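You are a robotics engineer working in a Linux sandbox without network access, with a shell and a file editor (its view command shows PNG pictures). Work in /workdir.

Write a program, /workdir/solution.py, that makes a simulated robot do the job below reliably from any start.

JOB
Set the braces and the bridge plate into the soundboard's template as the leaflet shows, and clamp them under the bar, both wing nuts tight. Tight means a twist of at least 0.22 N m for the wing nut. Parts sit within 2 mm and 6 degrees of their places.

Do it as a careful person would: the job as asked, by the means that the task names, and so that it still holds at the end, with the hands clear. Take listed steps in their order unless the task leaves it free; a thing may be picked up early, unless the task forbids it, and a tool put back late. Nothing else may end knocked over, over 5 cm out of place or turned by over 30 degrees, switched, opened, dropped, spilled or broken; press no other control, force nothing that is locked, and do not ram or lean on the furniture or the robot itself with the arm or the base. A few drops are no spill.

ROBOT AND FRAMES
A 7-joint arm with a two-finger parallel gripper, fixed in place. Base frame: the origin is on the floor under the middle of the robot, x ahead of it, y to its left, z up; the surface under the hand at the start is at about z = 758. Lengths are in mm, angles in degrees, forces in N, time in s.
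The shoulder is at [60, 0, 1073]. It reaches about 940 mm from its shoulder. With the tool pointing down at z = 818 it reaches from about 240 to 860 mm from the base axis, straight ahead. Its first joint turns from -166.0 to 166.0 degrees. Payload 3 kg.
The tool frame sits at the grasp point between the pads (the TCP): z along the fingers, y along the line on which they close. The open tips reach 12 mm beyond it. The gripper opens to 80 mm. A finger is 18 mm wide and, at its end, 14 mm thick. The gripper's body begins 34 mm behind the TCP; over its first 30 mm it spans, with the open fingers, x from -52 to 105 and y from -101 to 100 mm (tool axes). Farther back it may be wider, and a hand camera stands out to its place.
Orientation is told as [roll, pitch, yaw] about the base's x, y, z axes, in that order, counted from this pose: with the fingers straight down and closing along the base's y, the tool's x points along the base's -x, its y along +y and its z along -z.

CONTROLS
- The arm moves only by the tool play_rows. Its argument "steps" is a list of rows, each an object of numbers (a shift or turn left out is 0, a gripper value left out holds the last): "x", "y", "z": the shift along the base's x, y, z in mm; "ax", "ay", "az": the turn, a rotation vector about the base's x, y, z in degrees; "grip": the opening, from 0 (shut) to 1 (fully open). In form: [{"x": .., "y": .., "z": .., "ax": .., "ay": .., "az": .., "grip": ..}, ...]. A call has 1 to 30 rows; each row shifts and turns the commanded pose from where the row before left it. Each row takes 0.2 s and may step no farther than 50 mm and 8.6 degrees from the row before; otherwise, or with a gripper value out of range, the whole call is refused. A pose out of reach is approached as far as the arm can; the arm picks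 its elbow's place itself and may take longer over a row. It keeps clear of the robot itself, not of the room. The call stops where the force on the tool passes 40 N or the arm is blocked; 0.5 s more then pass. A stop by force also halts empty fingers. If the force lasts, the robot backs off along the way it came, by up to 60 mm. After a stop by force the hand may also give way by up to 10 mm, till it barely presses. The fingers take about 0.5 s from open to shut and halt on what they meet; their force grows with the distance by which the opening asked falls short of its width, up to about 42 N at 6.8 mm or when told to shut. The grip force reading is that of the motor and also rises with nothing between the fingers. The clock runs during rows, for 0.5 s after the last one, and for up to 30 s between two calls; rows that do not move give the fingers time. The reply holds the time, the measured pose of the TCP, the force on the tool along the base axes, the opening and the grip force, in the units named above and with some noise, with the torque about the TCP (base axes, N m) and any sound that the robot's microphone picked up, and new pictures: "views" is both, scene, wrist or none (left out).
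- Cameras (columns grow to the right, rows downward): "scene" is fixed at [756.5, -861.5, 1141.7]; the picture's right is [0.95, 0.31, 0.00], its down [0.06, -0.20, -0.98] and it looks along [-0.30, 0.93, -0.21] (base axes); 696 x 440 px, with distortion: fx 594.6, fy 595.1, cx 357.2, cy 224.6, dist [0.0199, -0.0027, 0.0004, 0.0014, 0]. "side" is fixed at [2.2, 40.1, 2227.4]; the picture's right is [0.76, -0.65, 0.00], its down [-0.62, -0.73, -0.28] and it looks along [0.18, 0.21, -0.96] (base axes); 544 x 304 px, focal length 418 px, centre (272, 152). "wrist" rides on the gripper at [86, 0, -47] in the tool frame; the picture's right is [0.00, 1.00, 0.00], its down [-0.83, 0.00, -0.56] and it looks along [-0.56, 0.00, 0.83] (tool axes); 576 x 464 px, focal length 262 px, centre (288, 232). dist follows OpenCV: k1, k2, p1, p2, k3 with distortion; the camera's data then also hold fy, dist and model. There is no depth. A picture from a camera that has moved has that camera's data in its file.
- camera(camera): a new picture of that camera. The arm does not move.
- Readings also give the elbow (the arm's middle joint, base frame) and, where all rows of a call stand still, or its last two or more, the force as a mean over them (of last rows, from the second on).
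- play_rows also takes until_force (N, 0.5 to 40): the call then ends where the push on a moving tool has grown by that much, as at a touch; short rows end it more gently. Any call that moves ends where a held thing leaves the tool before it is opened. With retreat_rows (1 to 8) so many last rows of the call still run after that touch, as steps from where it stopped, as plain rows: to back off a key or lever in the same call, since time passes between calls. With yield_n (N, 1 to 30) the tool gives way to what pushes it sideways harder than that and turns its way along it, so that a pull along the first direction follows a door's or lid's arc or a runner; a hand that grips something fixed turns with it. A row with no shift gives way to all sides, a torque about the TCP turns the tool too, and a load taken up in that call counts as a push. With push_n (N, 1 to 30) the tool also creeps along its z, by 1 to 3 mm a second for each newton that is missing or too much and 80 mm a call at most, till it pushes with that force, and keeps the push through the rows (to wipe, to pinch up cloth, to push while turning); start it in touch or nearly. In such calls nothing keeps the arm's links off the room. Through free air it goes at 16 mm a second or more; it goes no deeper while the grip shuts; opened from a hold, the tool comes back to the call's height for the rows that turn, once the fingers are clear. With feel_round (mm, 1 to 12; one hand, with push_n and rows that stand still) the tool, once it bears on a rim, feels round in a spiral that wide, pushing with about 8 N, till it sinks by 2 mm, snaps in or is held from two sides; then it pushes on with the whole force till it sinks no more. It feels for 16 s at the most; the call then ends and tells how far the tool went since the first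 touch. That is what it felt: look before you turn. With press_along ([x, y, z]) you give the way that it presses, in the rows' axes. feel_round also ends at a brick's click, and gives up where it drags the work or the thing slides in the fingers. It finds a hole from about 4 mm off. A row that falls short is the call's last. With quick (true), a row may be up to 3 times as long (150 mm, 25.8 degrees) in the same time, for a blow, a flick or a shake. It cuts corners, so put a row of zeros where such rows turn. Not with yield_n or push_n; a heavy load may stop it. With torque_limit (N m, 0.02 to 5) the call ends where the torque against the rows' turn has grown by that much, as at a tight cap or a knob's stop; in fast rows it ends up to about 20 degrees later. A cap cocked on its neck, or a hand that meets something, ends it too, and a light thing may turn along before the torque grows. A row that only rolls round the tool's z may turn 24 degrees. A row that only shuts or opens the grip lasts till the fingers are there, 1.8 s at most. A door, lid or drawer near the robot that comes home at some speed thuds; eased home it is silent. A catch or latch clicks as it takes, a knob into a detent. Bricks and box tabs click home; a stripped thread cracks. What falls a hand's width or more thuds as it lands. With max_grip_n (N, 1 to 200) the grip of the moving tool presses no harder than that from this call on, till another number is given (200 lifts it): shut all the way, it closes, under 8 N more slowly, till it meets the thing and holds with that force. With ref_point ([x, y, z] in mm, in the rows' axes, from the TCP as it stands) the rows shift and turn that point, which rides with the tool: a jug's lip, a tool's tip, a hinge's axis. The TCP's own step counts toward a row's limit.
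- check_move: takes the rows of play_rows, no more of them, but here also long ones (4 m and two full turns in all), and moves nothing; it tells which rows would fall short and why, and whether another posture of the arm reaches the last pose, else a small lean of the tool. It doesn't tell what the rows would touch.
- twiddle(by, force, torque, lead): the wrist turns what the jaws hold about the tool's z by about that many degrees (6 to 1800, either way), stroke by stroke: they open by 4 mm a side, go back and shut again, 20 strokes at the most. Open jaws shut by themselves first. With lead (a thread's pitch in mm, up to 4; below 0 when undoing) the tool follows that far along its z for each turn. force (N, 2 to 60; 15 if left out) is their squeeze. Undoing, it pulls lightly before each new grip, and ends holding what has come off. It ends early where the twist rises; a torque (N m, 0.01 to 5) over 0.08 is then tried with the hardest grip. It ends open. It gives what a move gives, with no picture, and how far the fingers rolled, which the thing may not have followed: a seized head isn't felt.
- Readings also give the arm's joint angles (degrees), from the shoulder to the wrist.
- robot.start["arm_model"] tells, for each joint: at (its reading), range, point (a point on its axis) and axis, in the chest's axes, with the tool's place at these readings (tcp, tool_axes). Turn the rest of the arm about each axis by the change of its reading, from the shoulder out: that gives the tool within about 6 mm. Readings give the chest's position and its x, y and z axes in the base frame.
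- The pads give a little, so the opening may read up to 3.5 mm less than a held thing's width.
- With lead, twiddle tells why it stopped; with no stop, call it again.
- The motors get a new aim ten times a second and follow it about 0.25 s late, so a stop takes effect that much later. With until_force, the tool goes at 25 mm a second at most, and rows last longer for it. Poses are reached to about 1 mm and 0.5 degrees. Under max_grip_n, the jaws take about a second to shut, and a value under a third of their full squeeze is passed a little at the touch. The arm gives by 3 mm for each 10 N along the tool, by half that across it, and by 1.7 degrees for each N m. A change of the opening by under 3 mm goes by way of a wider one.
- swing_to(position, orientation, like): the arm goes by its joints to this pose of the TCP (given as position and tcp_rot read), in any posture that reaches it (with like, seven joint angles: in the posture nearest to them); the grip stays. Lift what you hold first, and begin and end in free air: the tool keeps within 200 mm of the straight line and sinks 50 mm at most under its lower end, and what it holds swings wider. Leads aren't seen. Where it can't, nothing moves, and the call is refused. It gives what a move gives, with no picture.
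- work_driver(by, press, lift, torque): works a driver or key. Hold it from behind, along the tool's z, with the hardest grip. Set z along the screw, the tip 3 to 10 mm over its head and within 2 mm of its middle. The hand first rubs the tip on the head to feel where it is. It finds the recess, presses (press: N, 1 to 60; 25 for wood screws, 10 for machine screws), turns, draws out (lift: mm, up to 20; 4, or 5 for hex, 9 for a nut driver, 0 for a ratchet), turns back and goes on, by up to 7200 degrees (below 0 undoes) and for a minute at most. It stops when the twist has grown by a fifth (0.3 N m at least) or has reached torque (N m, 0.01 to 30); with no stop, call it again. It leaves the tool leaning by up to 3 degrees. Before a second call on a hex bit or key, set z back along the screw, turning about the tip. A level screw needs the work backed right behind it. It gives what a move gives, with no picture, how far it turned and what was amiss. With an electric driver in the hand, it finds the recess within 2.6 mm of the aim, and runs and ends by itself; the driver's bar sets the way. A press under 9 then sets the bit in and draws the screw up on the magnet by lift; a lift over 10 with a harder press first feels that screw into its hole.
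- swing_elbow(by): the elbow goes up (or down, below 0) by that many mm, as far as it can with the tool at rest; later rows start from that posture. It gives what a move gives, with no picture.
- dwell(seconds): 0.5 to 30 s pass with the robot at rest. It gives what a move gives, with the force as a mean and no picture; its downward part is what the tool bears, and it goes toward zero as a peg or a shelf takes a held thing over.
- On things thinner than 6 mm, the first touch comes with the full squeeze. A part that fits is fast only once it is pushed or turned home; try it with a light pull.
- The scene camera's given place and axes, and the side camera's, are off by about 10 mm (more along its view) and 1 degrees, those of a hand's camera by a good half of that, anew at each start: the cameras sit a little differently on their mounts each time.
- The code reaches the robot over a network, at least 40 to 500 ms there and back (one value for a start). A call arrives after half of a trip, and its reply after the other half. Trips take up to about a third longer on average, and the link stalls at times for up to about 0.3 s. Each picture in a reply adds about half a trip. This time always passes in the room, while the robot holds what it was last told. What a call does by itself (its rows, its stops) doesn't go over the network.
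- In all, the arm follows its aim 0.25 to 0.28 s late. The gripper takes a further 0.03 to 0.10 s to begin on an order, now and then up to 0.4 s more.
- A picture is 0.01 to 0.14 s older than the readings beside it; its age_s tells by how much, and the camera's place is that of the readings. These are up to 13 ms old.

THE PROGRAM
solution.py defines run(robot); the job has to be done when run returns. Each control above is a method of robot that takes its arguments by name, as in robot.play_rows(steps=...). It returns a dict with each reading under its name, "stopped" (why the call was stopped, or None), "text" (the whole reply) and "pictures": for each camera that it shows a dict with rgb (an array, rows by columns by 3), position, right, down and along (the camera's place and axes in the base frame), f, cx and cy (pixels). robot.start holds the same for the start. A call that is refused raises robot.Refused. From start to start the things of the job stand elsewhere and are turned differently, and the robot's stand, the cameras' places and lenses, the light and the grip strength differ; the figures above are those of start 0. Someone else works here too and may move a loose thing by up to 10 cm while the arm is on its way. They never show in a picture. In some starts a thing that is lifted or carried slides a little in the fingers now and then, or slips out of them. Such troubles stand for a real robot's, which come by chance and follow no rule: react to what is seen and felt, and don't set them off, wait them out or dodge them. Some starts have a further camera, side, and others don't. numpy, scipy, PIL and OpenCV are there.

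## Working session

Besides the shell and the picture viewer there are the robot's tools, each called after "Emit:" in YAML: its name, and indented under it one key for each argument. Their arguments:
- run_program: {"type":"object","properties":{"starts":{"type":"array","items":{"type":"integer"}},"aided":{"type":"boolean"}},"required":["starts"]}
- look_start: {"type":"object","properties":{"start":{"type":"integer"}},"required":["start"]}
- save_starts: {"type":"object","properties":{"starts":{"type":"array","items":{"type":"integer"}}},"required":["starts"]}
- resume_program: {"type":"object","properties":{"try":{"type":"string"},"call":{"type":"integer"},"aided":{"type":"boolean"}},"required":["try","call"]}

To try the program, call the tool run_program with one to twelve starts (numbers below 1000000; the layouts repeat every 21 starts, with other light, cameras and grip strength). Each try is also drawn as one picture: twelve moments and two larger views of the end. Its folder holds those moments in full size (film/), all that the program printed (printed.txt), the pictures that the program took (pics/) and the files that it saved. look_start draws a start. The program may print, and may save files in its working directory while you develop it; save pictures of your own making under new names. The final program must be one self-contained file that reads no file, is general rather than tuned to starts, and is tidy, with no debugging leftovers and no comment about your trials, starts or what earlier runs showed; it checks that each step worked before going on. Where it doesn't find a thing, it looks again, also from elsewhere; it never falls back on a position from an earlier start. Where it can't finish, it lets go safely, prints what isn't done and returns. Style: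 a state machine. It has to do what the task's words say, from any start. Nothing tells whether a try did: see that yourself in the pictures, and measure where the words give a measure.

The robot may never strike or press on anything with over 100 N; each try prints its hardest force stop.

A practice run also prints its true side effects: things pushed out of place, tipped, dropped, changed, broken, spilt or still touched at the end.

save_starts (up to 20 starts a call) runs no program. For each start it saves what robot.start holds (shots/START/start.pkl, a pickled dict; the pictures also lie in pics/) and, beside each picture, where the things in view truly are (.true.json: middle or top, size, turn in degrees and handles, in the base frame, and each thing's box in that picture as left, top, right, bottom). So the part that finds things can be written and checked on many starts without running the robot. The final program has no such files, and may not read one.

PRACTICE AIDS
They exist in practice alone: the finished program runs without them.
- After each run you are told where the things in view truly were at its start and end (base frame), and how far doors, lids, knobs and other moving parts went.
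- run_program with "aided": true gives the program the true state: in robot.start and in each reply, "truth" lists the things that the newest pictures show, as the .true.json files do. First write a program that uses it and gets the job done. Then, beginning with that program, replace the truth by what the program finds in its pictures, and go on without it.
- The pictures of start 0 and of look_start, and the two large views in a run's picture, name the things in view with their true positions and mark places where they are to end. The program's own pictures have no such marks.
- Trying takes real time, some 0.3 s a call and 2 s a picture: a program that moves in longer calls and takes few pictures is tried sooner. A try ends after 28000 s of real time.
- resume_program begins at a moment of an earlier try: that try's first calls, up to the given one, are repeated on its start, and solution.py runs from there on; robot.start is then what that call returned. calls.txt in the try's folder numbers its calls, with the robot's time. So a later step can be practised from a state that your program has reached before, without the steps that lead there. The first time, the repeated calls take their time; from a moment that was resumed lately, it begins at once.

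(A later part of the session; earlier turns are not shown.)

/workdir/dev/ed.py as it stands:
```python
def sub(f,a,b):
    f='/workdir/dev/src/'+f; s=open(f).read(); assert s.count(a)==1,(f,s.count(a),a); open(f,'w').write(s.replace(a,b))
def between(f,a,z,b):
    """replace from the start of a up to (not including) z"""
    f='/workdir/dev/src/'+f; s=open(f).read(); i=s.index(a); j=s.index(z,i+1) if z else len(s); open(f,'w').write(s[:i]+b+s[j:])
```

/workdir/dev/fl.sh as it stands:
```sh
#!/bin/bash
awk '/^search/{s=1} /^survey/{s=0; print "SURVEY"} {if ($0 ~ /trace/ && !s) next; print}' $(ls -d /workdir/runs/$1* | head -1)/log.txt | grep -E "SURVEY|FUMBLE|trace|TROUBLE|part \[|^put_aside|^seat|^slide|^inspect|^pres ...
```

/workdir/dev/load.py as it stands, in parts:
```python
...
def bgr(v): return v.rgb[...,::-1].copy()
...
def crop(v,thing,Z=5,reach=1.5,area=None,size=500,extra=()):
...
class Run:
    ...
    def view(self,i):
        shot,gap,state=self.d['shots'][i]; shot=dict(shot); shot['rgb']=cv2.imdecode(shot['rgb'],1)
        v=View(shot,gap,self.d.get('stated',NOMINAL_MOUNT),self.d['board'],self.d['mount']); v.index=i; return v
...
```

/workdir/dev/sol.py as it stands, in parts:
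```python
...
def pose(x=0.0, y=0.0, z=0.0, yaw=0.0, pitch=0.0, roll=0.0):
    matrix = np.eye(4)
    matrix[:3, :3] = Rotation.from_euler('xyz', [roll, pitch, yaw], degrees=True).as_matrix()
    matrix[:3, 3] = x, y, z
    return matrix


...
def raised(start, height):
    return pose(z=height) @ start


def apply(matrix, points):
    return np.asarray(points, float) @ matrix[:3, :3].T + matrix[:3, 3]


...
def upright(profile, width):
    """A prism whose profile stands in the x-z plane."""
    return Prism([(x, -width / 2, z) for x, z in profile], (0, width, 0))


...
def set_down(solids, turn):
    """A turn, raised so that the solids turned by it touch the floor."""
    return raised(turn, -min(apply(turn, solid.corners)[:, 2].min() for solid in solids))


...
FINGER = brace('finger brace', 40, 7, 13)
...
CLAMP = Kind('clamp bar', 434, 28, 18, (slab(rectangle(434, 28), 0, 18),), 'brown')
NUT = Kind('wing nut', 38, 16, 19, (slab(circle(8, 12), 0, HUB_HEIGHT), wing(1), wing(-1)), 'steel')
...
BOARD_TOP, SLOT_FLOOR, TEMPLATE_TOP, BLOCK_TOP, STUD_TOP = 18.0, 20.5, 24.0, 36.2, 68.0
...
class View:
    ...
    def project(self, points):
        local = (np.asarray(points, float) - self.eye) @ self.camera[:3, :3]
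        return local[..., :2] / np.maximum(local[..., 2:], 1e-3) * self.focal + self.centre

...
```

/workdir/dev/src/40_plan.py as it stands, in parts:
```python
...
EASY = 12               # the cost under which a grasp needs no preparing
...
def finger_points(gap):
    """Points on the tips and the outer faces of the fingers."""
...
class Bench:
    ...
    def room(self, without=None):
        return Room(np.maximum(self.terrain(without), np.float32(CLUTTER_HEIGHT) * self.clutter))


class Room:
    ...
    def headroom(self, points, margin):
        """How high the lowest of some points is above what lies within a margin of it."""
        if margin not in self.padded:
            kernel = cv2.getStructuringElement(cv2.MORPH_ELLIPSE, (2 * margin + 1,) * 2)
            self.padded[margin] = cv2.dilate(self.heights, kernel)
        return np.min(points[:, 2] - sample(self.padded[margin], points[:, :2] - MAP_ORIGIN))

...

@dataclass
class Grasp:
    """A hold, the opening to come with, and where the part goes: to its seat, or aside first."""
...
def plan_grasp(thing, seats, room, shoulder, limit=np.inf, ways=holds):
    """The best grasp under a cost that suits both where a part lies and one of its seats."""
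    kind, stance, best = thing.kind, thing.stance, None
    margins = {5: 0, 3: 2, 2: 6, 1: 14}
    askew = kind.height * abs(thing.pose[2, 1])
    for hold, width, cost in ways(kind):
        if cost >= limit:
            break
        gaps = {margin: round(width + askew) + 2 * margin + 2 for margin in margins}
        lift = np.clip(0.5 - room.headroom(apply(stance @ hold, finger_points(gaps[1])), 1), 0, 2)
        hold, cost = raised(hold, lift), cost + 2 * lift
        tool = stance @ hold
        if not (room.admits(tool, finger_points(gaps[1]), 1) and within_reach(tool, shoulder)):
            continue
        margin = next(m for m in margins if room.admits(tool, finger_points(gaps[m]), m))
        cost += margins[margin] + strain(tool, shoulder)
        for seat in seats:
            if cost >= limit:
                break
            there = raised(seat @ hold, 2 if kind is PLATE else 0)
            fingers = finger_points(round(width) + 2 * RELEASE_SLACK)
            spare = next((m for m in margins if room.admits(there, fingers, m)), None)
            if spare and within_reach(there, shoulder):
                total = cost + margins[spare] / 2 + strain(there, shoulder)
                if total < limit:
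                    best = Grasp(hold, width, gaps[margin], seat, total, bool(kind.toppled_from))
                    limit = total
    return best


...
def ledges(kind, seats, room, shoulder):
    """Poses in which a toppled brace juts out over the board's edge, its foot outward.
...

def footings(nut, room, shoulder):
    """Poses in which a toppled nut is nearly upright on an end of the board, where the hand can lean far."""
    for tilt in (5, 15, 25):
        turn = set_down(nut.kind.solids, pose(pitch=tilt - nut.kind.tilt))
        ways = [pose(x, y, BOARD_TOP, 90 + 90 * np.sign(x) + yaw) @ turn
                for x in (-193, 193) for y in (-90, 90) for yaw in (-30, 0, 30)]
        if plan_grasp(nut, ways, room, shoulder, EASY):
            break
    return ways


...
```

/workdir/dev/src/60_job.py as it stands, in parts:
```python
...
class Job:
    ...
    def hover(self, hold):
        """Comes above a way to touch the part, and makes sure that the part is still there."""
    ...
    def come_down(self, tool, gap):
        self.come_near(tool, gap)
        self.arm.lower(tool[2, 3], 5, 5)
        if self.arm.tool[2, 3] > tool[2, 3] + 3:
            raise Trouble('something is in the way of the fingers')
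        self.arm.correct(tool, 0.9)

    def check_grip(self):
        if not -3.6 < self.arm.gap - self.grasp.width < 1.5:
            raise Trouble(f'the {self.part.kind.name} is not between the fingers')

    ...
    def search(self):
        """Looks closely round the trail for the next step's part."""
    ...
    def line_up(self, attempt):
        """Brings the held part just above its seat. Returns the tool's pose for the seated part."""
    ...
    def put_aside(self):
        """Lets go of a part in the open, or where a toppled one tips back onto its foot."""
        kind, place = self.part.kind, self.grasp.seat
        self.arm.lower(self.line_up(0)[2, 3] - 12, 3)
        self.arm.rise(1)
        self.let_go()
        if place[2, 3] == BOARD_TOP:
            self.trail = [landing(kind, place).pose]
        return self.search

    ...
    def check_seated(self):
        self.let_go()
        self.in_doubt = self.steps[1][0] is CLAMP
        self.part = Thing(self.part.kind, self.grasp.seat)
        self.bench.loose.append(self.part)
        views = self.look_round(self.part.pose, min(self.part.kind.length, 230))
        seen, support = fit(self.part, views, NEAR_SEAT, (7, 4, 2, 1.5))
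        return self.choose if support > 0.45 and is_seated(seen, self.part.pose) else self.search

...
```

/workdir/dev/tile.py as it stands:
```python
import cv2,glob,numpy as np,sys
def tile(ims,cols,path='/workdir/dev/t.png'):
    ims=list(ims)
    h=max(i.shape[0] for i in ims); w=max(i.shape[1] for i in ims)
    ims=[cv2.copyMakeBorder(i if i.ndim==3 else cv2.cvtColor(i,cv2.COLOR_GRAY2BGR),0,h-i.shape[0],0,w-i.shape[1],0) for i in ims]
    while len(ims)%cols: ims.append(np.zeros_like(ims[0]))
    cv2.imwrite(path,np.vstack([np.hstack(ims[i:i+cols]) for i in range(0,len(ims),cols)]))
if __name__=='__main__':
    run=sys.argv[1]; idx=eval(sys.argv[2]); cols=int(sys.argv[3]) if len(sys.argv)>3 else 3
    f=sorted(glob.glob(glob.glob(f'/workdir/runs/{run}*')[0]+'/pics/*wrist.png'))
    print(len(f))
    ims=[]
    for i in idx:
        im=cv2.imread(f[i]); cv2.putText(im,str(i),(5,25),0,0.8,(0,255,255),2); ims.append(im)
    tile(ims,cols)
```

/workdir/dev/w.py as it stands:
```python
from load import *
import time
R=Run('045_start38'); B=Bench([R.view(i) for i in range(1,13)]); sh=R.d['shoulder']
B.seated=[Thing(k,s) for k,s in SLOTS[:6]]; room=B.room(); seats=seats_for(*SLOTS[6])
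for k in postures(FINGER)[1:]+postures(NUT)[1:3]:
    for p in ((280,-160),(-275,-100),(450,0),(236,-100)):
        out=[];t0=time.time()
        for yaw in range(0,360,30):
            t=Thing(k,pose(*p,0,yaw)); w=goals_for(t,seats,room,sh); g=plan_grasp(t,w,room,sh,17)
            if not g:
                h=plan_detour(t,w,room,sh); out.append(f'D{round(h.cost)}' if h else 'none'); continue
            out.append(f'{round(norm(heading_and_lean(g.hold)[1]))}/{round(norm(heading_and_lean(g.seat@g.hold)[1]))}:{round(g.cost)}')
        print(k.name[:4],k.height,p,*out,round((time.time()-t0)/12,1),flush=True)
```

```bash
cd /workdir && grep -A4 "^take flat" runs/047_start34/log.txt | grep -v "^--\|correct" | sed 's/  */ /g' | cut -c1-210 | head -40; grep -n "passed" runs/047_start34/log.txt | cut -c1-220;  dev/fl.sh 047_start47 | sed 's/grasp ((/g/; s/ play cross.lower {.until_force.: 2}//' | cut -c1-110 | sed -n '5,60p'
```

```text
take flat neck graft t 1789.4 pic 160
 fit take/hover flat neck gr [-0.2 -0.1 0. 0. 0. -0.1] 0.87 pics [160]
 play take/come_down/lower {'until_force': 5} [-0.13 -0.99 -0.49 -0.03 0.06 -0.37] F [ 0. -0.42 1. ] T [0.02, 0.0, 0.0] gap 29.8
take flat neck graft t 1827.3 pic 164
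 fit take/hover flat neck gr [ 0.01 -0.18 -0. -0. -0. -0.11] 0.9 pics [164]
 play take/come_down/lower {'until_force': 5} [-1.2 0.42 -0.09 0.11 -0.07 0.24] F [-0.71 -0.14 -0.5 ] T [-0.01, 0.0, -0.04] gap 32.8
take flat neck graft t 1916.0 pic 179
 fit take/hover flat neck gr [ 0.34 -0.41 -0. 0. -0. -0.24] 0.86 pics [179]
 play take/come_down/lower {'until_force': 5} [-0.73 -1.2 0.11 -0.14 -0.11 -0.15] F [ 0.35 0.21 -1.5 ] T [0.01, 0.01, 0.02] gap 33.0
take flat neck graft t 1939.3 pic 183
 fit take/hover flat neck gr [-0.01 0.05 -0. 0. -0. -0.14] 0.9 pics [183]
 play take/come_down/lower {'until_force': 5} [ 0.8 -1.74 -0.06 0.08 0.08 -0.06] F [-0.92 0.21 -0.1 ] T [-0.01, 0.01, -0.01] gap 32.8
take flat neck graft t 2027.8 pic 198
 fit take/hover flat neck gr [ 0.32 -0.12 0. 0. -0. -0.09] 0.88 pics [198]
 play take/come_down/lower {'until_force': 5} [ 0.81 0.35 -0.66 0.16 0.14 -0.24] F [0.21 0.21 0. ] T [-0.03, -0.01, 0.0] gap 32.9
take flat neck graft t 2051.7 pic 202
 fit take/hover flat neck gr [ 0.29 -0.09 0. -0. 0. -0.16] 0.88 pics [202]
 play take/come_down/lower {'until_force': 5} [-0.16 -0.99 0.34 0.09 0.04 -0.02] F [ 0.28 0.42 -0.1 ] T [0.0, 0.04, -0.02] gap 32.2
take flat neck graft t 2140.4 pic 217
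 fit take/hover flat neck gr [ 0.14 -0.21 0. 0. -0. 0.02] 0.87 pics [217]
 play take/come_down/lower {'until_force': 5} [-0.75 0.13 -0.77 -0.1 0.03 -0.08] F [ 1.2 -0.78 -1.1 ] T [0.0, -0.03, -0.02] gap 30.5
16:   play seat/push_in/press {'push_n': 8, 'press_along': [0, 0, -1], 'feel_round': 3} in row 2: the force on the tool passed its limit at 40 N (the readings are from af [ 0.01  0.37  1.6  -0.3  -0.08 -0.47] F [ 1.24 -0
641:   play take/grip {'max_grip_n': 200} in row 1: the force on the tool passed its limit at 40 N (the readings are from af [ 3.16  1.49  4.75 -0.01 -0.06 -0.02] F [ 3.23 -1.12  5.72] T [-0.02, -0.01, -0.01] gap 0.2
642:  TROUBLE the arm was stopped (stopped in row 1: the force on the tool passed its limit at 40 N (the readings are from after the stop); the commanded pose is now the measured one)
seat red-marked cross brace t 115.1 pic 17
 part [-319.7 -10.21 0. ] 90 g[10. , 0. , 17.7]), 180, ([0., 0.]), 20, (0.0)) 
cross blue-marked cross brace t 164.4 pic 20
 in row 10: TOUCH [ 1.28 -0.25 13.7 0.11 -0.14 0.2 ]
 in row 7: TOUCH [ 0.48 -0.25 3.3 0.11 -0.14 0.1 ]
 part [-413.73 -135.48 0. ] -77 g[ 0. , 0. , 17.7]), 0, ([0., 0.]), 20, (0.0)) 
 FUMBLE 60 -45 [-96.52 -0.13 81.3 ]
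 -> [-104.68 -2.7 23.8 ] [ -0.64 0.12 -63.62] LYING 0.92 p23
 part [-104.68 -2.7 23.8 ] -64 g[ 0. , 0. , 14.2]), 180, ([0., 0.]), 28, (2.0)) 
put_aside long tone bar t 262.1 pic 27
  in row 8: TOUCH [-0.07 0.12 10.7 0.15 0.22 0.03]
 -> [-210.08 -149.53 -0.67] [0.58 0.02 2.33] 0.82 p27
 part [-210.08 -149.53 -0.67] 2 g[-30. , 0. , 17.7]), 180, ([0., 0.]), 20, (1.8)) 
seat long tone bar t 301.4 pic 31
 part [384.03 142.83 0. ] 50 g[ 0. , 0. , 17.7]), 0, ([0., 0.]), 20, (0.0)) 
 FUMBLE 45 -45 [-132.23 -18.29 67.11]
 -> [-107.82 -12.43 24.13] [ -2.36 -0.07 103.04] LYING 0.9 p34
 part [-107.82 -12.43 24.13] 103 g[-51.7 , -2.72, 19.3 ]), 0, ([ 0., -8.]), 15, (31.7)) 
 TROUBLE the part has left the hand
 -> [-95.31 -7.99 37.26] [ -6.43 1.23 105.04] ON BACK 0.25 p38
SURVEY
 -> [-127.51 85.05 24.03] [-0.1 -0.07 60.57] LYING 0.92 p52
 part [-127.51 85.05 24.03] 61 g[15. , 0. , 14.2]), 0, ([0., 0.]), 24, (4.9)) 
 TROUBLE something is in the way of the fingers
 -> [-127.46 85.31 24.41] [ 0.41 -0.11 60.6 ] LYING 0.92 p56
 part [-127.46 85.31 24.41] 61 g[15. , 0. , 14.2]), 0, ([0., 0.]), 24, (4.9)) 
 TROUBLE something is in the way of the fingers
SURVEY
 -> [-127.49 84.86 24.04] [ 0.31 -0.04 60.6 ] LYING 0.92 p71
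 part [-127.49 84.86 24.04] 61 g[15. , 0. , 14.2]), 0, ([0., 0.]), 24, (4.9)) 
put_aside short tone bar t 669.6 pic 75
  in row 7: TOUCH [-0.09 0.4 11.79 0.07 0.11 -0.18]
 -> [230.34 127.66 -0.66] [ 0.68 -0.08 91.73] 0.9 p75
 part [230.34 127.66 -0.66] 92 g[30. , 0. , 17.7]), 0, ([0., 0.]), 20, (2.2)) 
seat short tone bar t 707.8 pic 79
 part [495.2 -51.99 0. ] 4 g[ 0. , 0. , 17.7]), 0, ([0., 0.]), 19, (0.5)) 
 FUMBLE 30 -45 [-41.11 87.07 46.59]
 -> [-45.05 92.94 30.03] [-33.19 17.14 33.86] LYING 0.5 p82
 part [-45.05 92.94 30.03] 34 g[ 5. , 0. , 14.2]), 180, ([0., 0.]), 29, (9.2)) 
put_aside finger brace t 789.5 pic 86
  in row 6: TOUCH [ 0.21 0.34 13.13 -0.17 0.27 -0.11]
 -> [-319.17 -39.77 -0.32] [-1.12 -0.24 94.55] LYING 0.92 p86
 part [482.42 14.39 0. ] -18 g[ 0. , 0. , 17.7]), 180, ([0., 0.]), 19, (0.5)) 
seat finger brace t 833.5 pic 90
 part [501.55 -99.15 0. ] 29 g[ 0. , 0. , 17.7]), 0, ([0., 0.]), 19, (0.5)) 
 FUMBLE 45 -45 [-7.46 60.63 67.62]
 -> [ 4.02 50.93 24.23] [-1.32 -0.05 37.45] LYING 0.91 p93
 part [ 4.02 50.93 24.23] 37 g[ 0. , 0. , 14.2]), 180, ([0., 0.]), 25, (9.0)) 
put_aside finger brace t 918.1 pic 97
  in row 7: TOUCH [ 0.56 -0.24 11.96 -0.05 -0.08 0.03]
 -> [-319.04 -140.93 -0.28] [-1.11 -0.22 90.19] LYING 0.91 p97
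 part [335.76 24.75 0. ] -5 g[ 0. , 0. , 17.7]), 180, ([0., 0.]), 19, (0.5)) 
seat finger brace t 957.2 pic 101
 part [-319.04 -140.93 -0.28] 90 g[ 0. , 1. , 15.94]), 90, ([-44., 0.]), 52, (1.3)) 
put_aside finger brace t 999.5 pic 104
  in row 9: TOUCH [-1.09 -0.08 9.45 -0.43 -0.14 0.04]
```

```bash
cd /workdir
python3 - <<'E'
import sys; sys.path.insert(0,'dev')
from ed import *
between('40_plan.py','def footings(','@dataclass\nclass Slide','''def footings(thing, room, shoulder):
    """Poses in which a toppled nut or finger brace is turned back up, on an end of the board.

    There the hand can lean far. A nut rights itself if it is let go nearly upright.
    """
    kind = thing.kind
    if kind.toppled_from is FINGER:
        turn = raised(set_down(kind.solids, pose(roll=90)), 11)
        return [pose(side * (220 - kind.height), y, BOARD_TOP, 90 * side) @ turn
                for side in (-1, 1) for y in (-80, 80)]
    for tilt in (5, 15, 25):
        turn = set_down(kind.solids, pose(pitch=tilt - kind.tilt))
        ways = [pose(side * 193, y, BOARD_TOP, 90 + 90 * side + yaw) @ turn
                for side in (-1, 1) for y in (-90, 90) for yaw in (-30, 0, 30)]
        if plan_grasp(thing, ways, room, shoulder, EASY):
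            break
    return ways


def goals_for(thing, seats, room, shoulder):
    """Where a part goes next: to its seat, or first to where it gets back on its foot."""
    if thing.kind.toppled_from in (NUT, FINGER):
        return footings(thing, room, shoulder)
    return ledges(thing.kind, seats, room, shoulder) if thing.kind.toppled_from else seats


''')
sub('40_plan.py','''    askew = kind.height * abs(thing.pose[2, 1])
''','''    roll = abs(thing.pose[2, 1]) if abs(thing.pose[2, 1]) > 0.1 and kind.colour != 'steel' else 0
    bulge, sag = kind.height * roll, kind.width / 2 * roll
''')
sub('40_plan.py','round(width + askew)','round(width + bulge)')
sub('40_plan.py','''        lift = np.clip(0.5 - room.headroom(apply(stance @ hold, finger_points(gaps[1])), 1), 0, 2)
        hold, cost = raised(hold, lift), cost + 2 * lift
''','''        lift = np.clip(0.5 + sag - room.headroom(apply(stance @ hold, finger_points(gaps[1])), 1), 0, 2)
        hold, cost = raised(hold, lift - sag), cost + 2 * lift
''')
sub('60_job.py','self.arm.gap - self.grasp.width < 1.5','self.arm.gap - self.grasp.width < (4 if self.grasp.aside else 1.5)')
sub('60_job.py','self.line_up(0)[2, 3] - 12, 3)','self.line_up(0)[2, 3] - 14, 3)')
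sub('60_job.py','self.in_doubt = self.steps[1][0] is CLAMP','self.in_doubt |= self.steps[1][0] is CLAMP')
E
sed -i 's/for k in postures(FINGER)\[1:\]+postures(NUT)\[1:3\]/for k in postures(FINGER)[1:]/; s/h=plan_detour(t,w,room,sh)/h=plan_detour(t,[c for c in clearings(k,room) if plan_grasp(Thing(k,c),w,room,sh,12)],room,sh)/' dev/w.py
python3 dev/build.py log x14; cd dev; python3 w.py; sed -n '/def take/,/def carry/p' src/60_job.py
```

```text
fing 7 (280, -160) 48/42:0 D9 D9 D9 48/42:0 32/58:3 32/58:3 32/58:3 32/58:3 48/42:0 48/42:0 48/42:0 0.1
fing 7 (-275, -100) 32/58:3 32/58:7 44/46:7 44/46:0 48/42:0 48/42:0 48/42:0 32/58:3 D9 D9 D9 D9 0.1
fing 7 (450, 0) D9 44/46:6 48/42:0 48/42:0 48/42:0 32/58:3 32/58:3 32/58:3 48/42:2 32/58:3 32/58:10 D9 0.0
fing 7 (236, -100) D9 none none D12 none none D9 none none none none none 0.2
fing 13 (280, -160) 48/42:0 D6 D6 D6 48/42:0 36/54:2 36/54:2 36/54:2 36/54:2 48/42:0 48/42:0 48/42:0 0.0
fing 13 (-275, -100) 36/54:2 32/58:7 44/46:8 44/46:0 48/42:0 48/42:0 48/42:0 36/54:2 D6 D6 D6 D6 0.1
fing 13 (450, 0) D6 44/46:6 48/42:0 48/42:0 48/42:0 36/54:2 36/54:2 36/54:2 36/54:2 36/54:3 32/58:10 D6 0.0
fing 13 (236, -100) D6 D21 none D19 none D20 D6 D21 none 40/50:11 none D20 0.2
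    def take(self):
        arm, part, grasp = self.arm, self.part, self.grasp
        self.come_down(self.hover(grasp.hold), grasp.gap)
        if part.kind.tilt:
            arm.lower(arm.tool[2, 3] - 4, 3, 0.7)
        arm.grip(LIGHT_GRIP if part.kind.tilt else FULL_GRIP)
        self.check_grip()
        offset = step_between(grasp.hold, inv(part.stance) @ arm.tool)
        self.hold = pose(offset[0], 0, offset[2]) @ grasp.hold
        self.bench.loose.remove(part)
        if part.kind is BLUE and offset_from(part, grasp.seat)[:2].max() < 8:
            return self.press_home
        self.sources[part.kind] = part.stance
        arm.rise(12)
        self.check_grip()
        return self.carry

    def carry(self):
```

```bash
cd /workdir && python3 - <<'E'
import sys; sys.path.insert(0,'dev')
from ed import *
sub('60_job.py','''        self.come_down(self.hover(grasp.hold), grasp.gap)
''','''        self.in_doubt |= part.pose[2, 3] > BOARD_TOP + 1
        self.come_down(self.hover(grasp.hold), grasp.gap)
''')
E
python3 dev/build.py log x14
cat > dev/fs.sh <<'E'
#!/bin/bash
# very short fumble log
/workdir/dev/fl.sh $1 | python3 -c "
import sys,re
out=''
for l in sys.stdin:
    l=l.strip()
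    if l.startswith('FUMBLE'): out+='\nFUMBLE '
    elif l.startswith('->'):
        n=[round(float(x)) for x in re.findall(r'-?\d+\.?\d*',l)[:6]]; m=re.search(r'\] ([A-Z +-]*)([0-9.]+) p(\d+)',l)
        out+=f'>({n[0]},{n[1]},{n[2]} r{n[3]}) {m[1]}{m[2]} p{m[3]} '
    elif l.startswith('part'):
        m=re.search(r'(\d+), \((\d+\.\d)\)\)',l); out+=f'c{round(float(m[2]))} ' if m else 'nograsp '
    elif re.match('put_aside|slide|inspect|SURVEY|press_home',l): out+=l.split()[0][:5]+' '
    elif re.match('seat|cross',l): out+='SEAT-'+l.split()[1][:4]+' '
    elif l.startswith('TROUBLE'): out+='!'+l[8:50]+'! '
print(out)"
E
chmod +x dev/fs.sh
```

```text
(no output)
```

Emit:
run_program:
  starts: [34,47]

```text
start 34: the program ran to its end; ended at 2432 s after 1079 calls; force stops 0; side effects: none; picture: runs/048_start34/film.png
truly, at the start (base frame, mm): red-marked cross brace middle [236.0, 618.0, 748.0], turned 43.0 degrees; blue-marked cross brace middle [195.0, 649.0, 748.0], turned 45.0 degrees; wide shoulder brace middle [138.0, 672.0, 748.0], turned 47.0 degrees; long tone bar middle [85.0, 780.0, 748.0], turned -169.0 degrees; short tone bar middle [562.0, 44.0, 748.0], turned 126.0 degrees; finger brace middle [621.0, 271.0, 746.0], turned -75.0 degrees; finger brace middle [787.0, 417.0, 746.0], turned -116.0 degrees; finger brace middle [793.0, 162.0, 746.0], turned 109.0 degrees; finger brace middle [633.0, 170.0, 746.0], turned -51.0 degrees; flat neck graft middle [631.0, 81.0, 744.0], turned 170.0 degrees; bridge plate middle [691.0, 290.0, 756.0], turned 51.0 degrees; clamp bar middle [287.0, 345.0, 749.0], turned -45.0 degrees; wing nut middle [739.0, 96.0, 750.0], turned -55.0 degrees; wing nut middle [479.0, 142.0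, 750.0], turned 65.0 degrees; bridge plate rest middle [691.0, 290.0, 747.0], turned -39.0 degrees
truly, at the end (base frame, mm): red-marked cross brace middle [410.0, 443.0, 768.0], turned 0.0 degrees; blue-marked cross brace middle [440.0, 474.0, 768.0], turned -90.0 degrees; wide shoulder brace middle [67.0, 703.0, 748.0], turned 43.0 degrees; long tone bar middle [363.0, 530.0, 768.0], turned -120.0 degrees; short tone bar middle [326.0, 538.0, 768.0], turned -117.0 degrees; finger brace middle [472.0, 544.0, 767.0], turned 0.0 degrees; finger brace middle [165.0, 644.0, 746.0], turned -38.0 degrees; finger brace middle [483.0, 514.0, 768.0], turned -178.0 degrees; finger brace middle [340.0, 412.0, 767.0], turned -90.0 degrees; flat neck graft middle [631.0, 81.0, 744.0], turned 170.0 degrees; bridge plate middle [394.0, 490.0, 763.0], turned -45.0 degrees; clamp bar middle [287.0, 345.0, 749.0], turned -45.0 degrees; wing nut middle [739.0, 96.0, 750.0], turned -55.0 degrees; wing nut middle [479.0, 142.0, 750.0], turned 65.0 degrees; leaflet middle [620.0, 674.0, 873.0], turned -48.0 degrees
slide_clear: the top of the finger brace is not felt
take: the finger brace is not between the fingers
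seat: the finger brace does not go into its place
seat: the finger brace does not go into its place
seat: the finger brace does not go into its place
seat: the finger brace does not go into its place
seat: the finger brace does not go into its place
seat: the finger brace does not go into its place
seat: the finger brace does not go into its place
seat: the finger brace does not go into its place
Not done: finger brace, finger brace, flat neck graft, wide shoulder brace, clamp bar, wing nut, wing nut

start 47: the program ran to its end; ended at 1640 s after 828 calls; force stops 0; side effects: none; picture: runs/048_start47/film.png
truly, at the start (base frame, mm): red-marked cross brace middle [702.0, 397.0, 748.0], turned -7.0 degrees; blue-marked cross brace middle [515.0, 440.0, 748.0], turned 0.0 degrees; wide shoulder brace middle [394.0, 480.0, 748.0], turned -5.0 degrees; long tone bar middle [390.0, 534.0, 748.0], turned 13.0 degrees; short tone bar middle [668.0, -264.0, 748.0], turned 140.0 degrees; finger brace middle [540.0, -362.0, 746.0], turned -109.0 degrees; finger brace middle [473.0, -375.0, 746.0], turned 95.0 degrees; finger brace middle [426.0, -382.0, 746.0], turned -61.0 degrees; finger brace middle [550.0, -216.0, 746.0], turned -95.0 degrees; flat neck graft middle [398.0, -276.0, 744.0], turned -43.0 degrees; bridge plate middle [481.0, -253.0, 756.0], turned 3.0 degrees; clamp bar middle [348.0, 0.0, 749.0], turned 85.0 degrees; wing nut middle [572.0, -158.0, 750.0], turned 81.0 degrees; wing nut middle [308.0, -283.0, 750.0], turned 118.0 degrees
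truly, at the end (base frame, mm): red-marked cross brace middle [504.0, 124.0, 768.0], turned -45.0 degrees; blue-marked cross brace middle [546.0, 124.0, 768.0], turned -135.0 degrees; wide shoulder brace middle [394.0, 480.0, 748.0], turned -5.0 degrees; long tone bar middle [532.0, 218.0, 768.0], turned -165.0 degrees; short tone bar middle [511.0, 250.0, 768.0], turned -162.0 degrees; finger brace middle [438.0, 139.0, 768.0], turned 43.0 degrees; finger brace middle [430.0, 151.0, 768.0], turned -137.0 degrees; finger brace middle [589.0, 122.0, 767.0], turned -45.0 degrees; finger brace middle [617.0, 151.0, 767.0], turned -44.0 degrees; flat neck graft middle [398.0, -276.0, 744.0], turned -43.0 degrees; bridge plate middle [525.0, 168.0, 763.0], turned -90.0 degrees; clamp bar middle [348.0, 0.0, 749.0], turned 85.0 degrees; wing nut middle [572.0, -158.0, 750.0], turned 81.0 degrees; wing nut middle [308.0, -283.0, 750.0], turned 118.0 degrees; leaflet middle [838.0, 82.0, 873.0], turned -92.0 degrees
take: the finger brace is not between the fingers
take: something is in the way of the fingers
slide_clear: something is in the way of the fingers
take: something is in the way of the fingers
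take: something is in the way of the fingers
Not done: finger brace, finger brace, flat neck graft, wide shoulder brace, clamp bar, wing nut, wing nut
```

```bash
cd /workdir && dev/fs.sh 048_start34; echo; dev/fs.sh 048_start47
```

```text
SURVE c5 SEAT-brid c3 SEAT-red- c3 SEAT-blue c15 
FUMBLE >(-92,0,24 r0) LYING 0.93 p23 c5 put_a >(211,151,0 r-1) 0.91 p27 inspe c4 SEAT-long c0 
FUMBLE >(-109,-12,24 r0) ON BACK 0.91 p38 c10 put_a >(-320,-40,0 r-1) ON BACK 0.92 p42 inspe c2 put_a >(-256,128,0 r1) LYING 0.92 p50 c9 put_a >(210,152,0 r-1) 0.92 p54 c5 SEAT-shor c0 
FUMBLE >(14,75,24 r0) LYING 0.91 p61 c9 put_a >(-319,-39,0 r-1) LYING 0.76 p65 inspe c0 SEAT-fing c2 
FUMBLE >(23,39,24 r0) LYING 0.92 p76 nograsp slide >(18,53,24 r-1) LYING 0.91 p80 c9 put_a >(-320,-140,0 r0) LYING 0.91 p84 inspe c2 put_a >(217,-80,17 r-1) 0.9 p92 c0 SEAT-fing c6 put_a >(217,-80,17 r0) 0.93 p99 c0 
FUMBLE >(-35,-106,24 r-2) LYING 0.91 p103 c9 put_a >(-320,-41,0 r-1) LYING 0.91 p107 inspe >(-2,64,20 r0) 0.91 p114 c7 put_a >(217,-78,18 r-1) 0.91 p118 c0 SEAT-fing c14 
FUMBLE >(-22,-90,28 r45) LYING 0.66 p125 nograsp slide !the top of the finger brace is not felt! SURVE >(-21,-89,25 r6) LYING 0.53 p140 c34 !the finger brace is not between the finger! >(-23,-87,24 r-1) 0.89 p144 inspe >(-2,64,20 r0) 0.9 p151 c12 put_a >(-320,-40,-1 r0) 0.96 p155 inspe >(-2,64,21 r-1) 0.91 p162 c0 SEAT-fing !the finger brace does not go into its plac! >(-320,-41,-1 r0) 0.92 p166 inspe c0 SEAT-fing !the finger brace does not go into its plac! >(-321,-42,-1 r0) 0.94 p174 inspe c0 SEAT-fing !the finger brace does not go into its plac! >(-321,-43,0 r0) 0.92 p182 inspe c0 SEAT-fing !the finger brace does not go into its plac! >(-319,-45,0 r0) 0.89 p190 inspe c0 SEAT-fing !the finger brace does not go into its plac!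 >(-319,-47,-1 r0) 0.94 p198 inspe c0 SEAT-fing !the finger brace does not go into its plac! >(-319,-49,-1 r0) 0.94 p206 inspe c0 SEAT-fing !the finger brace does not go into its plac! >(-319,-51,-1 r0) 0.92 p214 inspe c0 SEAT-fing !the finger brace does not go into its plac! >(-318,-53,0 r0) 0.94 p222 inspe 

SURVE c5 SEAT-brid c1 SEAT-red- c0 SEAT-blue c0 
FUMBLE >(-104,14,24 r-1) LYING 0.92 p23 c2 put_a >(231,127,0 r1) 0.92 p27 inspe c2 SEAT-long c0 
FUMBLE >(-180,-35,21 r-18) LYING 0.73 p38 c14 put_a >(-399,-40,-1 r0) LYING 0.93 p42 inspe c2 put_a >(229,126,0 r1) 0.7 p50 c4 SEAT-shor c0 
FUMBLE >(-31,93,20 r0) 0.91 p57 c0 
FUMBLE >(-2,70,24 r-1) LYING 0.91 p61 c9 put_a >(-321,-90,0 r-1) LYING 0.91 p65 inspe c0 SEAT-fing c0 
FUMBLE >(-60,-119,24 r-2) LYING 0.83 p76 c9 put_a >(-400,-37,0 r0) LYING 0.91 p80 inspe c2 put_a >(217,79,17 r0) 0.63 p88 c0 SEAT-fing c7 put_a >(-217,-81,18 r-1) 0.64 p95 c0 
FUMBLE >(-18,-88,24 r-1) LYING 0.93 p99 c34 !the finger brace is not between the finger! SURVE >(-25,-78,24 r-1) LYING 0.9 p114 inspe >(-29,-92,24 r3) LYING 0.32 p121 c9 !something is in the way of the fingers! >(-19,-71,24 r-1) LYING 0.85 p125 inspe c9 slide >(-10,-82,24 r-1) LYING 0.91 p133 c9 slide >(-23,-91,24 r-2) LYING 0.81 p137 c9 slide !something is in the way of the fingers! SURVE >(-23,-91,24 r0) LYING 0.93 p152 c9 !something is in the way of the fingers! >(-23,-91,24 r-1) LYING 0.93 p156 inspe c9 !something is in the way of the fingers! SURVE >(-37,-100,24 r0) LYING 0.93 p175 inspe c9 slide >(-32,-95,24 r-6) LYING 0.91 p183 c9 slide >(-32,-95,24 r-9) LYING 0.93 p187 c9 slide >(-32,-95,24 r-9) LYING 0.92 p191 
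```

```bash
cd /workdir/dev && grep -E "fit inspect finger|fit search finger|check_seated finger|^seat|^inspect" ../runs/048_start34/log.txt | sed 's/  */ /g' | sed -n '12,48p' | cut -c1-120; cat > crop.py <<'E'
from load import *
# crop.py cols RUN:pic:x:y[:zoom] ...
ims=[];Rs={}
for a in sys.argv[2:]:
    r,i,x,y,*z=a.split(':'); R=Rs.setdefault(r,Run(r)); v=R.view(int(i)); c=v.project(np.array([[float(x),float(y),28.]]))[0]; Z=float(z[0]) if z else 2.5
    im=cv2.warpAffine(bgr(v),np.array([[Z,0,170-Z*c[0]],[0,Z,170-Z*c[1]]]),(340,340),flags=cv2.INTER_CUBIC); cv2.putText(im,i,(4,18),0,0.6,(0,255,255),2); ims.append(im)
n=int(sys.argv[1]); ims+=[ims[0]*0]*(-len(ims)%n)
cv2.imwrite('t.png',np.vstack([np.hstack(ims[k:k+n]) for k in range(0,len(ims),n)]))
E
python3 crop.py 4 048_start34:96:-2:64 048_start34:111:-2:64 048_start34:115:-2:64 048_start34:163:-2:64 048_start34:170:-2:64 048_start34:126:-20:-80 048_start47:100:-20:-80 048_start47:115:-20:-80
```

```text
 fit search finger brace [-2.05 0.7 -9.91 0.2 -0.48 -0.38] 0.42 pics [76, 77, 78]
 fit search finger brace [-1.95 -0.52 -2.3 -1.74 4.93 -0.59] 0.36 pics [80, 81, 82]
inspect finger brace t 787.1 pic 87
 fit inspect finger brace [-0.2 -0.42 0.66 1.82 -1.52 -0.4 ] 0.81 pics [88, 87]
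seat finger brace t 869.6 pic 96
check_seated finger brace t 881.8 pic 96
 fit check_seated finger brace [-0.3 -0.44 -0.19 0.32 0.24 0.35] 0.88 pics [96, 97]
 fit search finger brace [ 3.63 -0.28 2.3 1.68 -1.39 -0.06] 0.21 pics [103, 104, 105]
inspect finger brace t 1022.6 pic 110
 fit inspect finger brace [-1.18 -1.21 1.55 0.77 1.59 0.43] 0.78 pics [111, 113]
 fit inspect finger brace [ 0.45 0.34 -1.21 1.36 0.68 0.59] 0.89 pics [111, 110]
 fit search finger brace [-0.38 -0.4 -0.22 -0.12 -0.31 0.38] 0.91 pics [114, 115, 116]
seat finger brace t 1120.5 pic 122
check_seated finger brace t 1132.6 pic 122
 fit check_seated finger brace [-0.27 0.14 -0.99 0.18 -0.14 0.22] 0.91 pics [122, 123]
 fit search finger brace [ 4.11 -0.38 2.43 -1.48 -11.14 0.3 ] 0.26 pics [125, 126, 127]
 fit search finger brace [ -2.2 -1.89 -6.34 -14.14 0.9 -0.27] 0.16 pics [140, 141, 142]
 fit search finger brace [-2.79 2.53 -8.59 13.67 0.52 0.34] 0.21 pics [144, 145, 146]
inspect finger brace t 1304.9 pic 147
 fit inspect finger brace [ 0.24 -0.09 -0.48 1.65 0.36 -0.48] 0.92 pics [148, 147, 149]
 fit inspect finger brace [-1.39 -1.39 1.7 0.48 1.39 0.42] 0.82 pics [148, 150]
 fit inspect finger brace [ 0.13 0.27 -0.93 1.23 0.86 0.33] 0.89 pics [148, 147]
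 fit search finger brace [-0.21 -0.42 -0.17 0.18 0.19 0.16] 0.9 pics [151, 152, 153]
inspect finger brace t 1375.0 pic 158
 fit inspect finger brace [-1.62 -1.22 2. 0.93 2.12 0.66] 0.83 pics [159, 161]
 fit inspect finger brace [ 0.19 -0.56 -0.76 -0.42 0.05 -0.31] 0.92 pics [159, 158, 160]
 fit inspect finger brace [-0.66 -0.61 1.22 1.15 -2.12 -0.68] 0.81 pics [159, 158]
 fit search finger brace [ 0.46 0.16 -0.19 -0.45 0.08 0.32] 0.91 pics [162, 163, 164]
seat finger brace t 1429.5 pic 166
inspect finger brace t 1516.7 pic 169
 fit inspect finger brace [ 0.04 0.2 -0.37 1.38 0.68 0.36] 0.85 pics [170, 169]
 fit inspect finger brace [ 0.2 -0.22 -0.69 0.01 0.26 -0.22] 0.92 pics [170, 169, 171]
seat finger brace t 1557.1 pic 174
inspect finger brace t 1637.5 pic 177
 fit inspect finger brace [ 0.72 0.61 -1.32 1.33 0.89 0.58] 0.85 pics [178, 177]
 fit inspect finger brace [ 0.29 -0.42 -0.81 -0.36 -0.22 -0.16] 0.91 pics [178, 177, 179]
seat finger brace t 1675.8 pic 182
```

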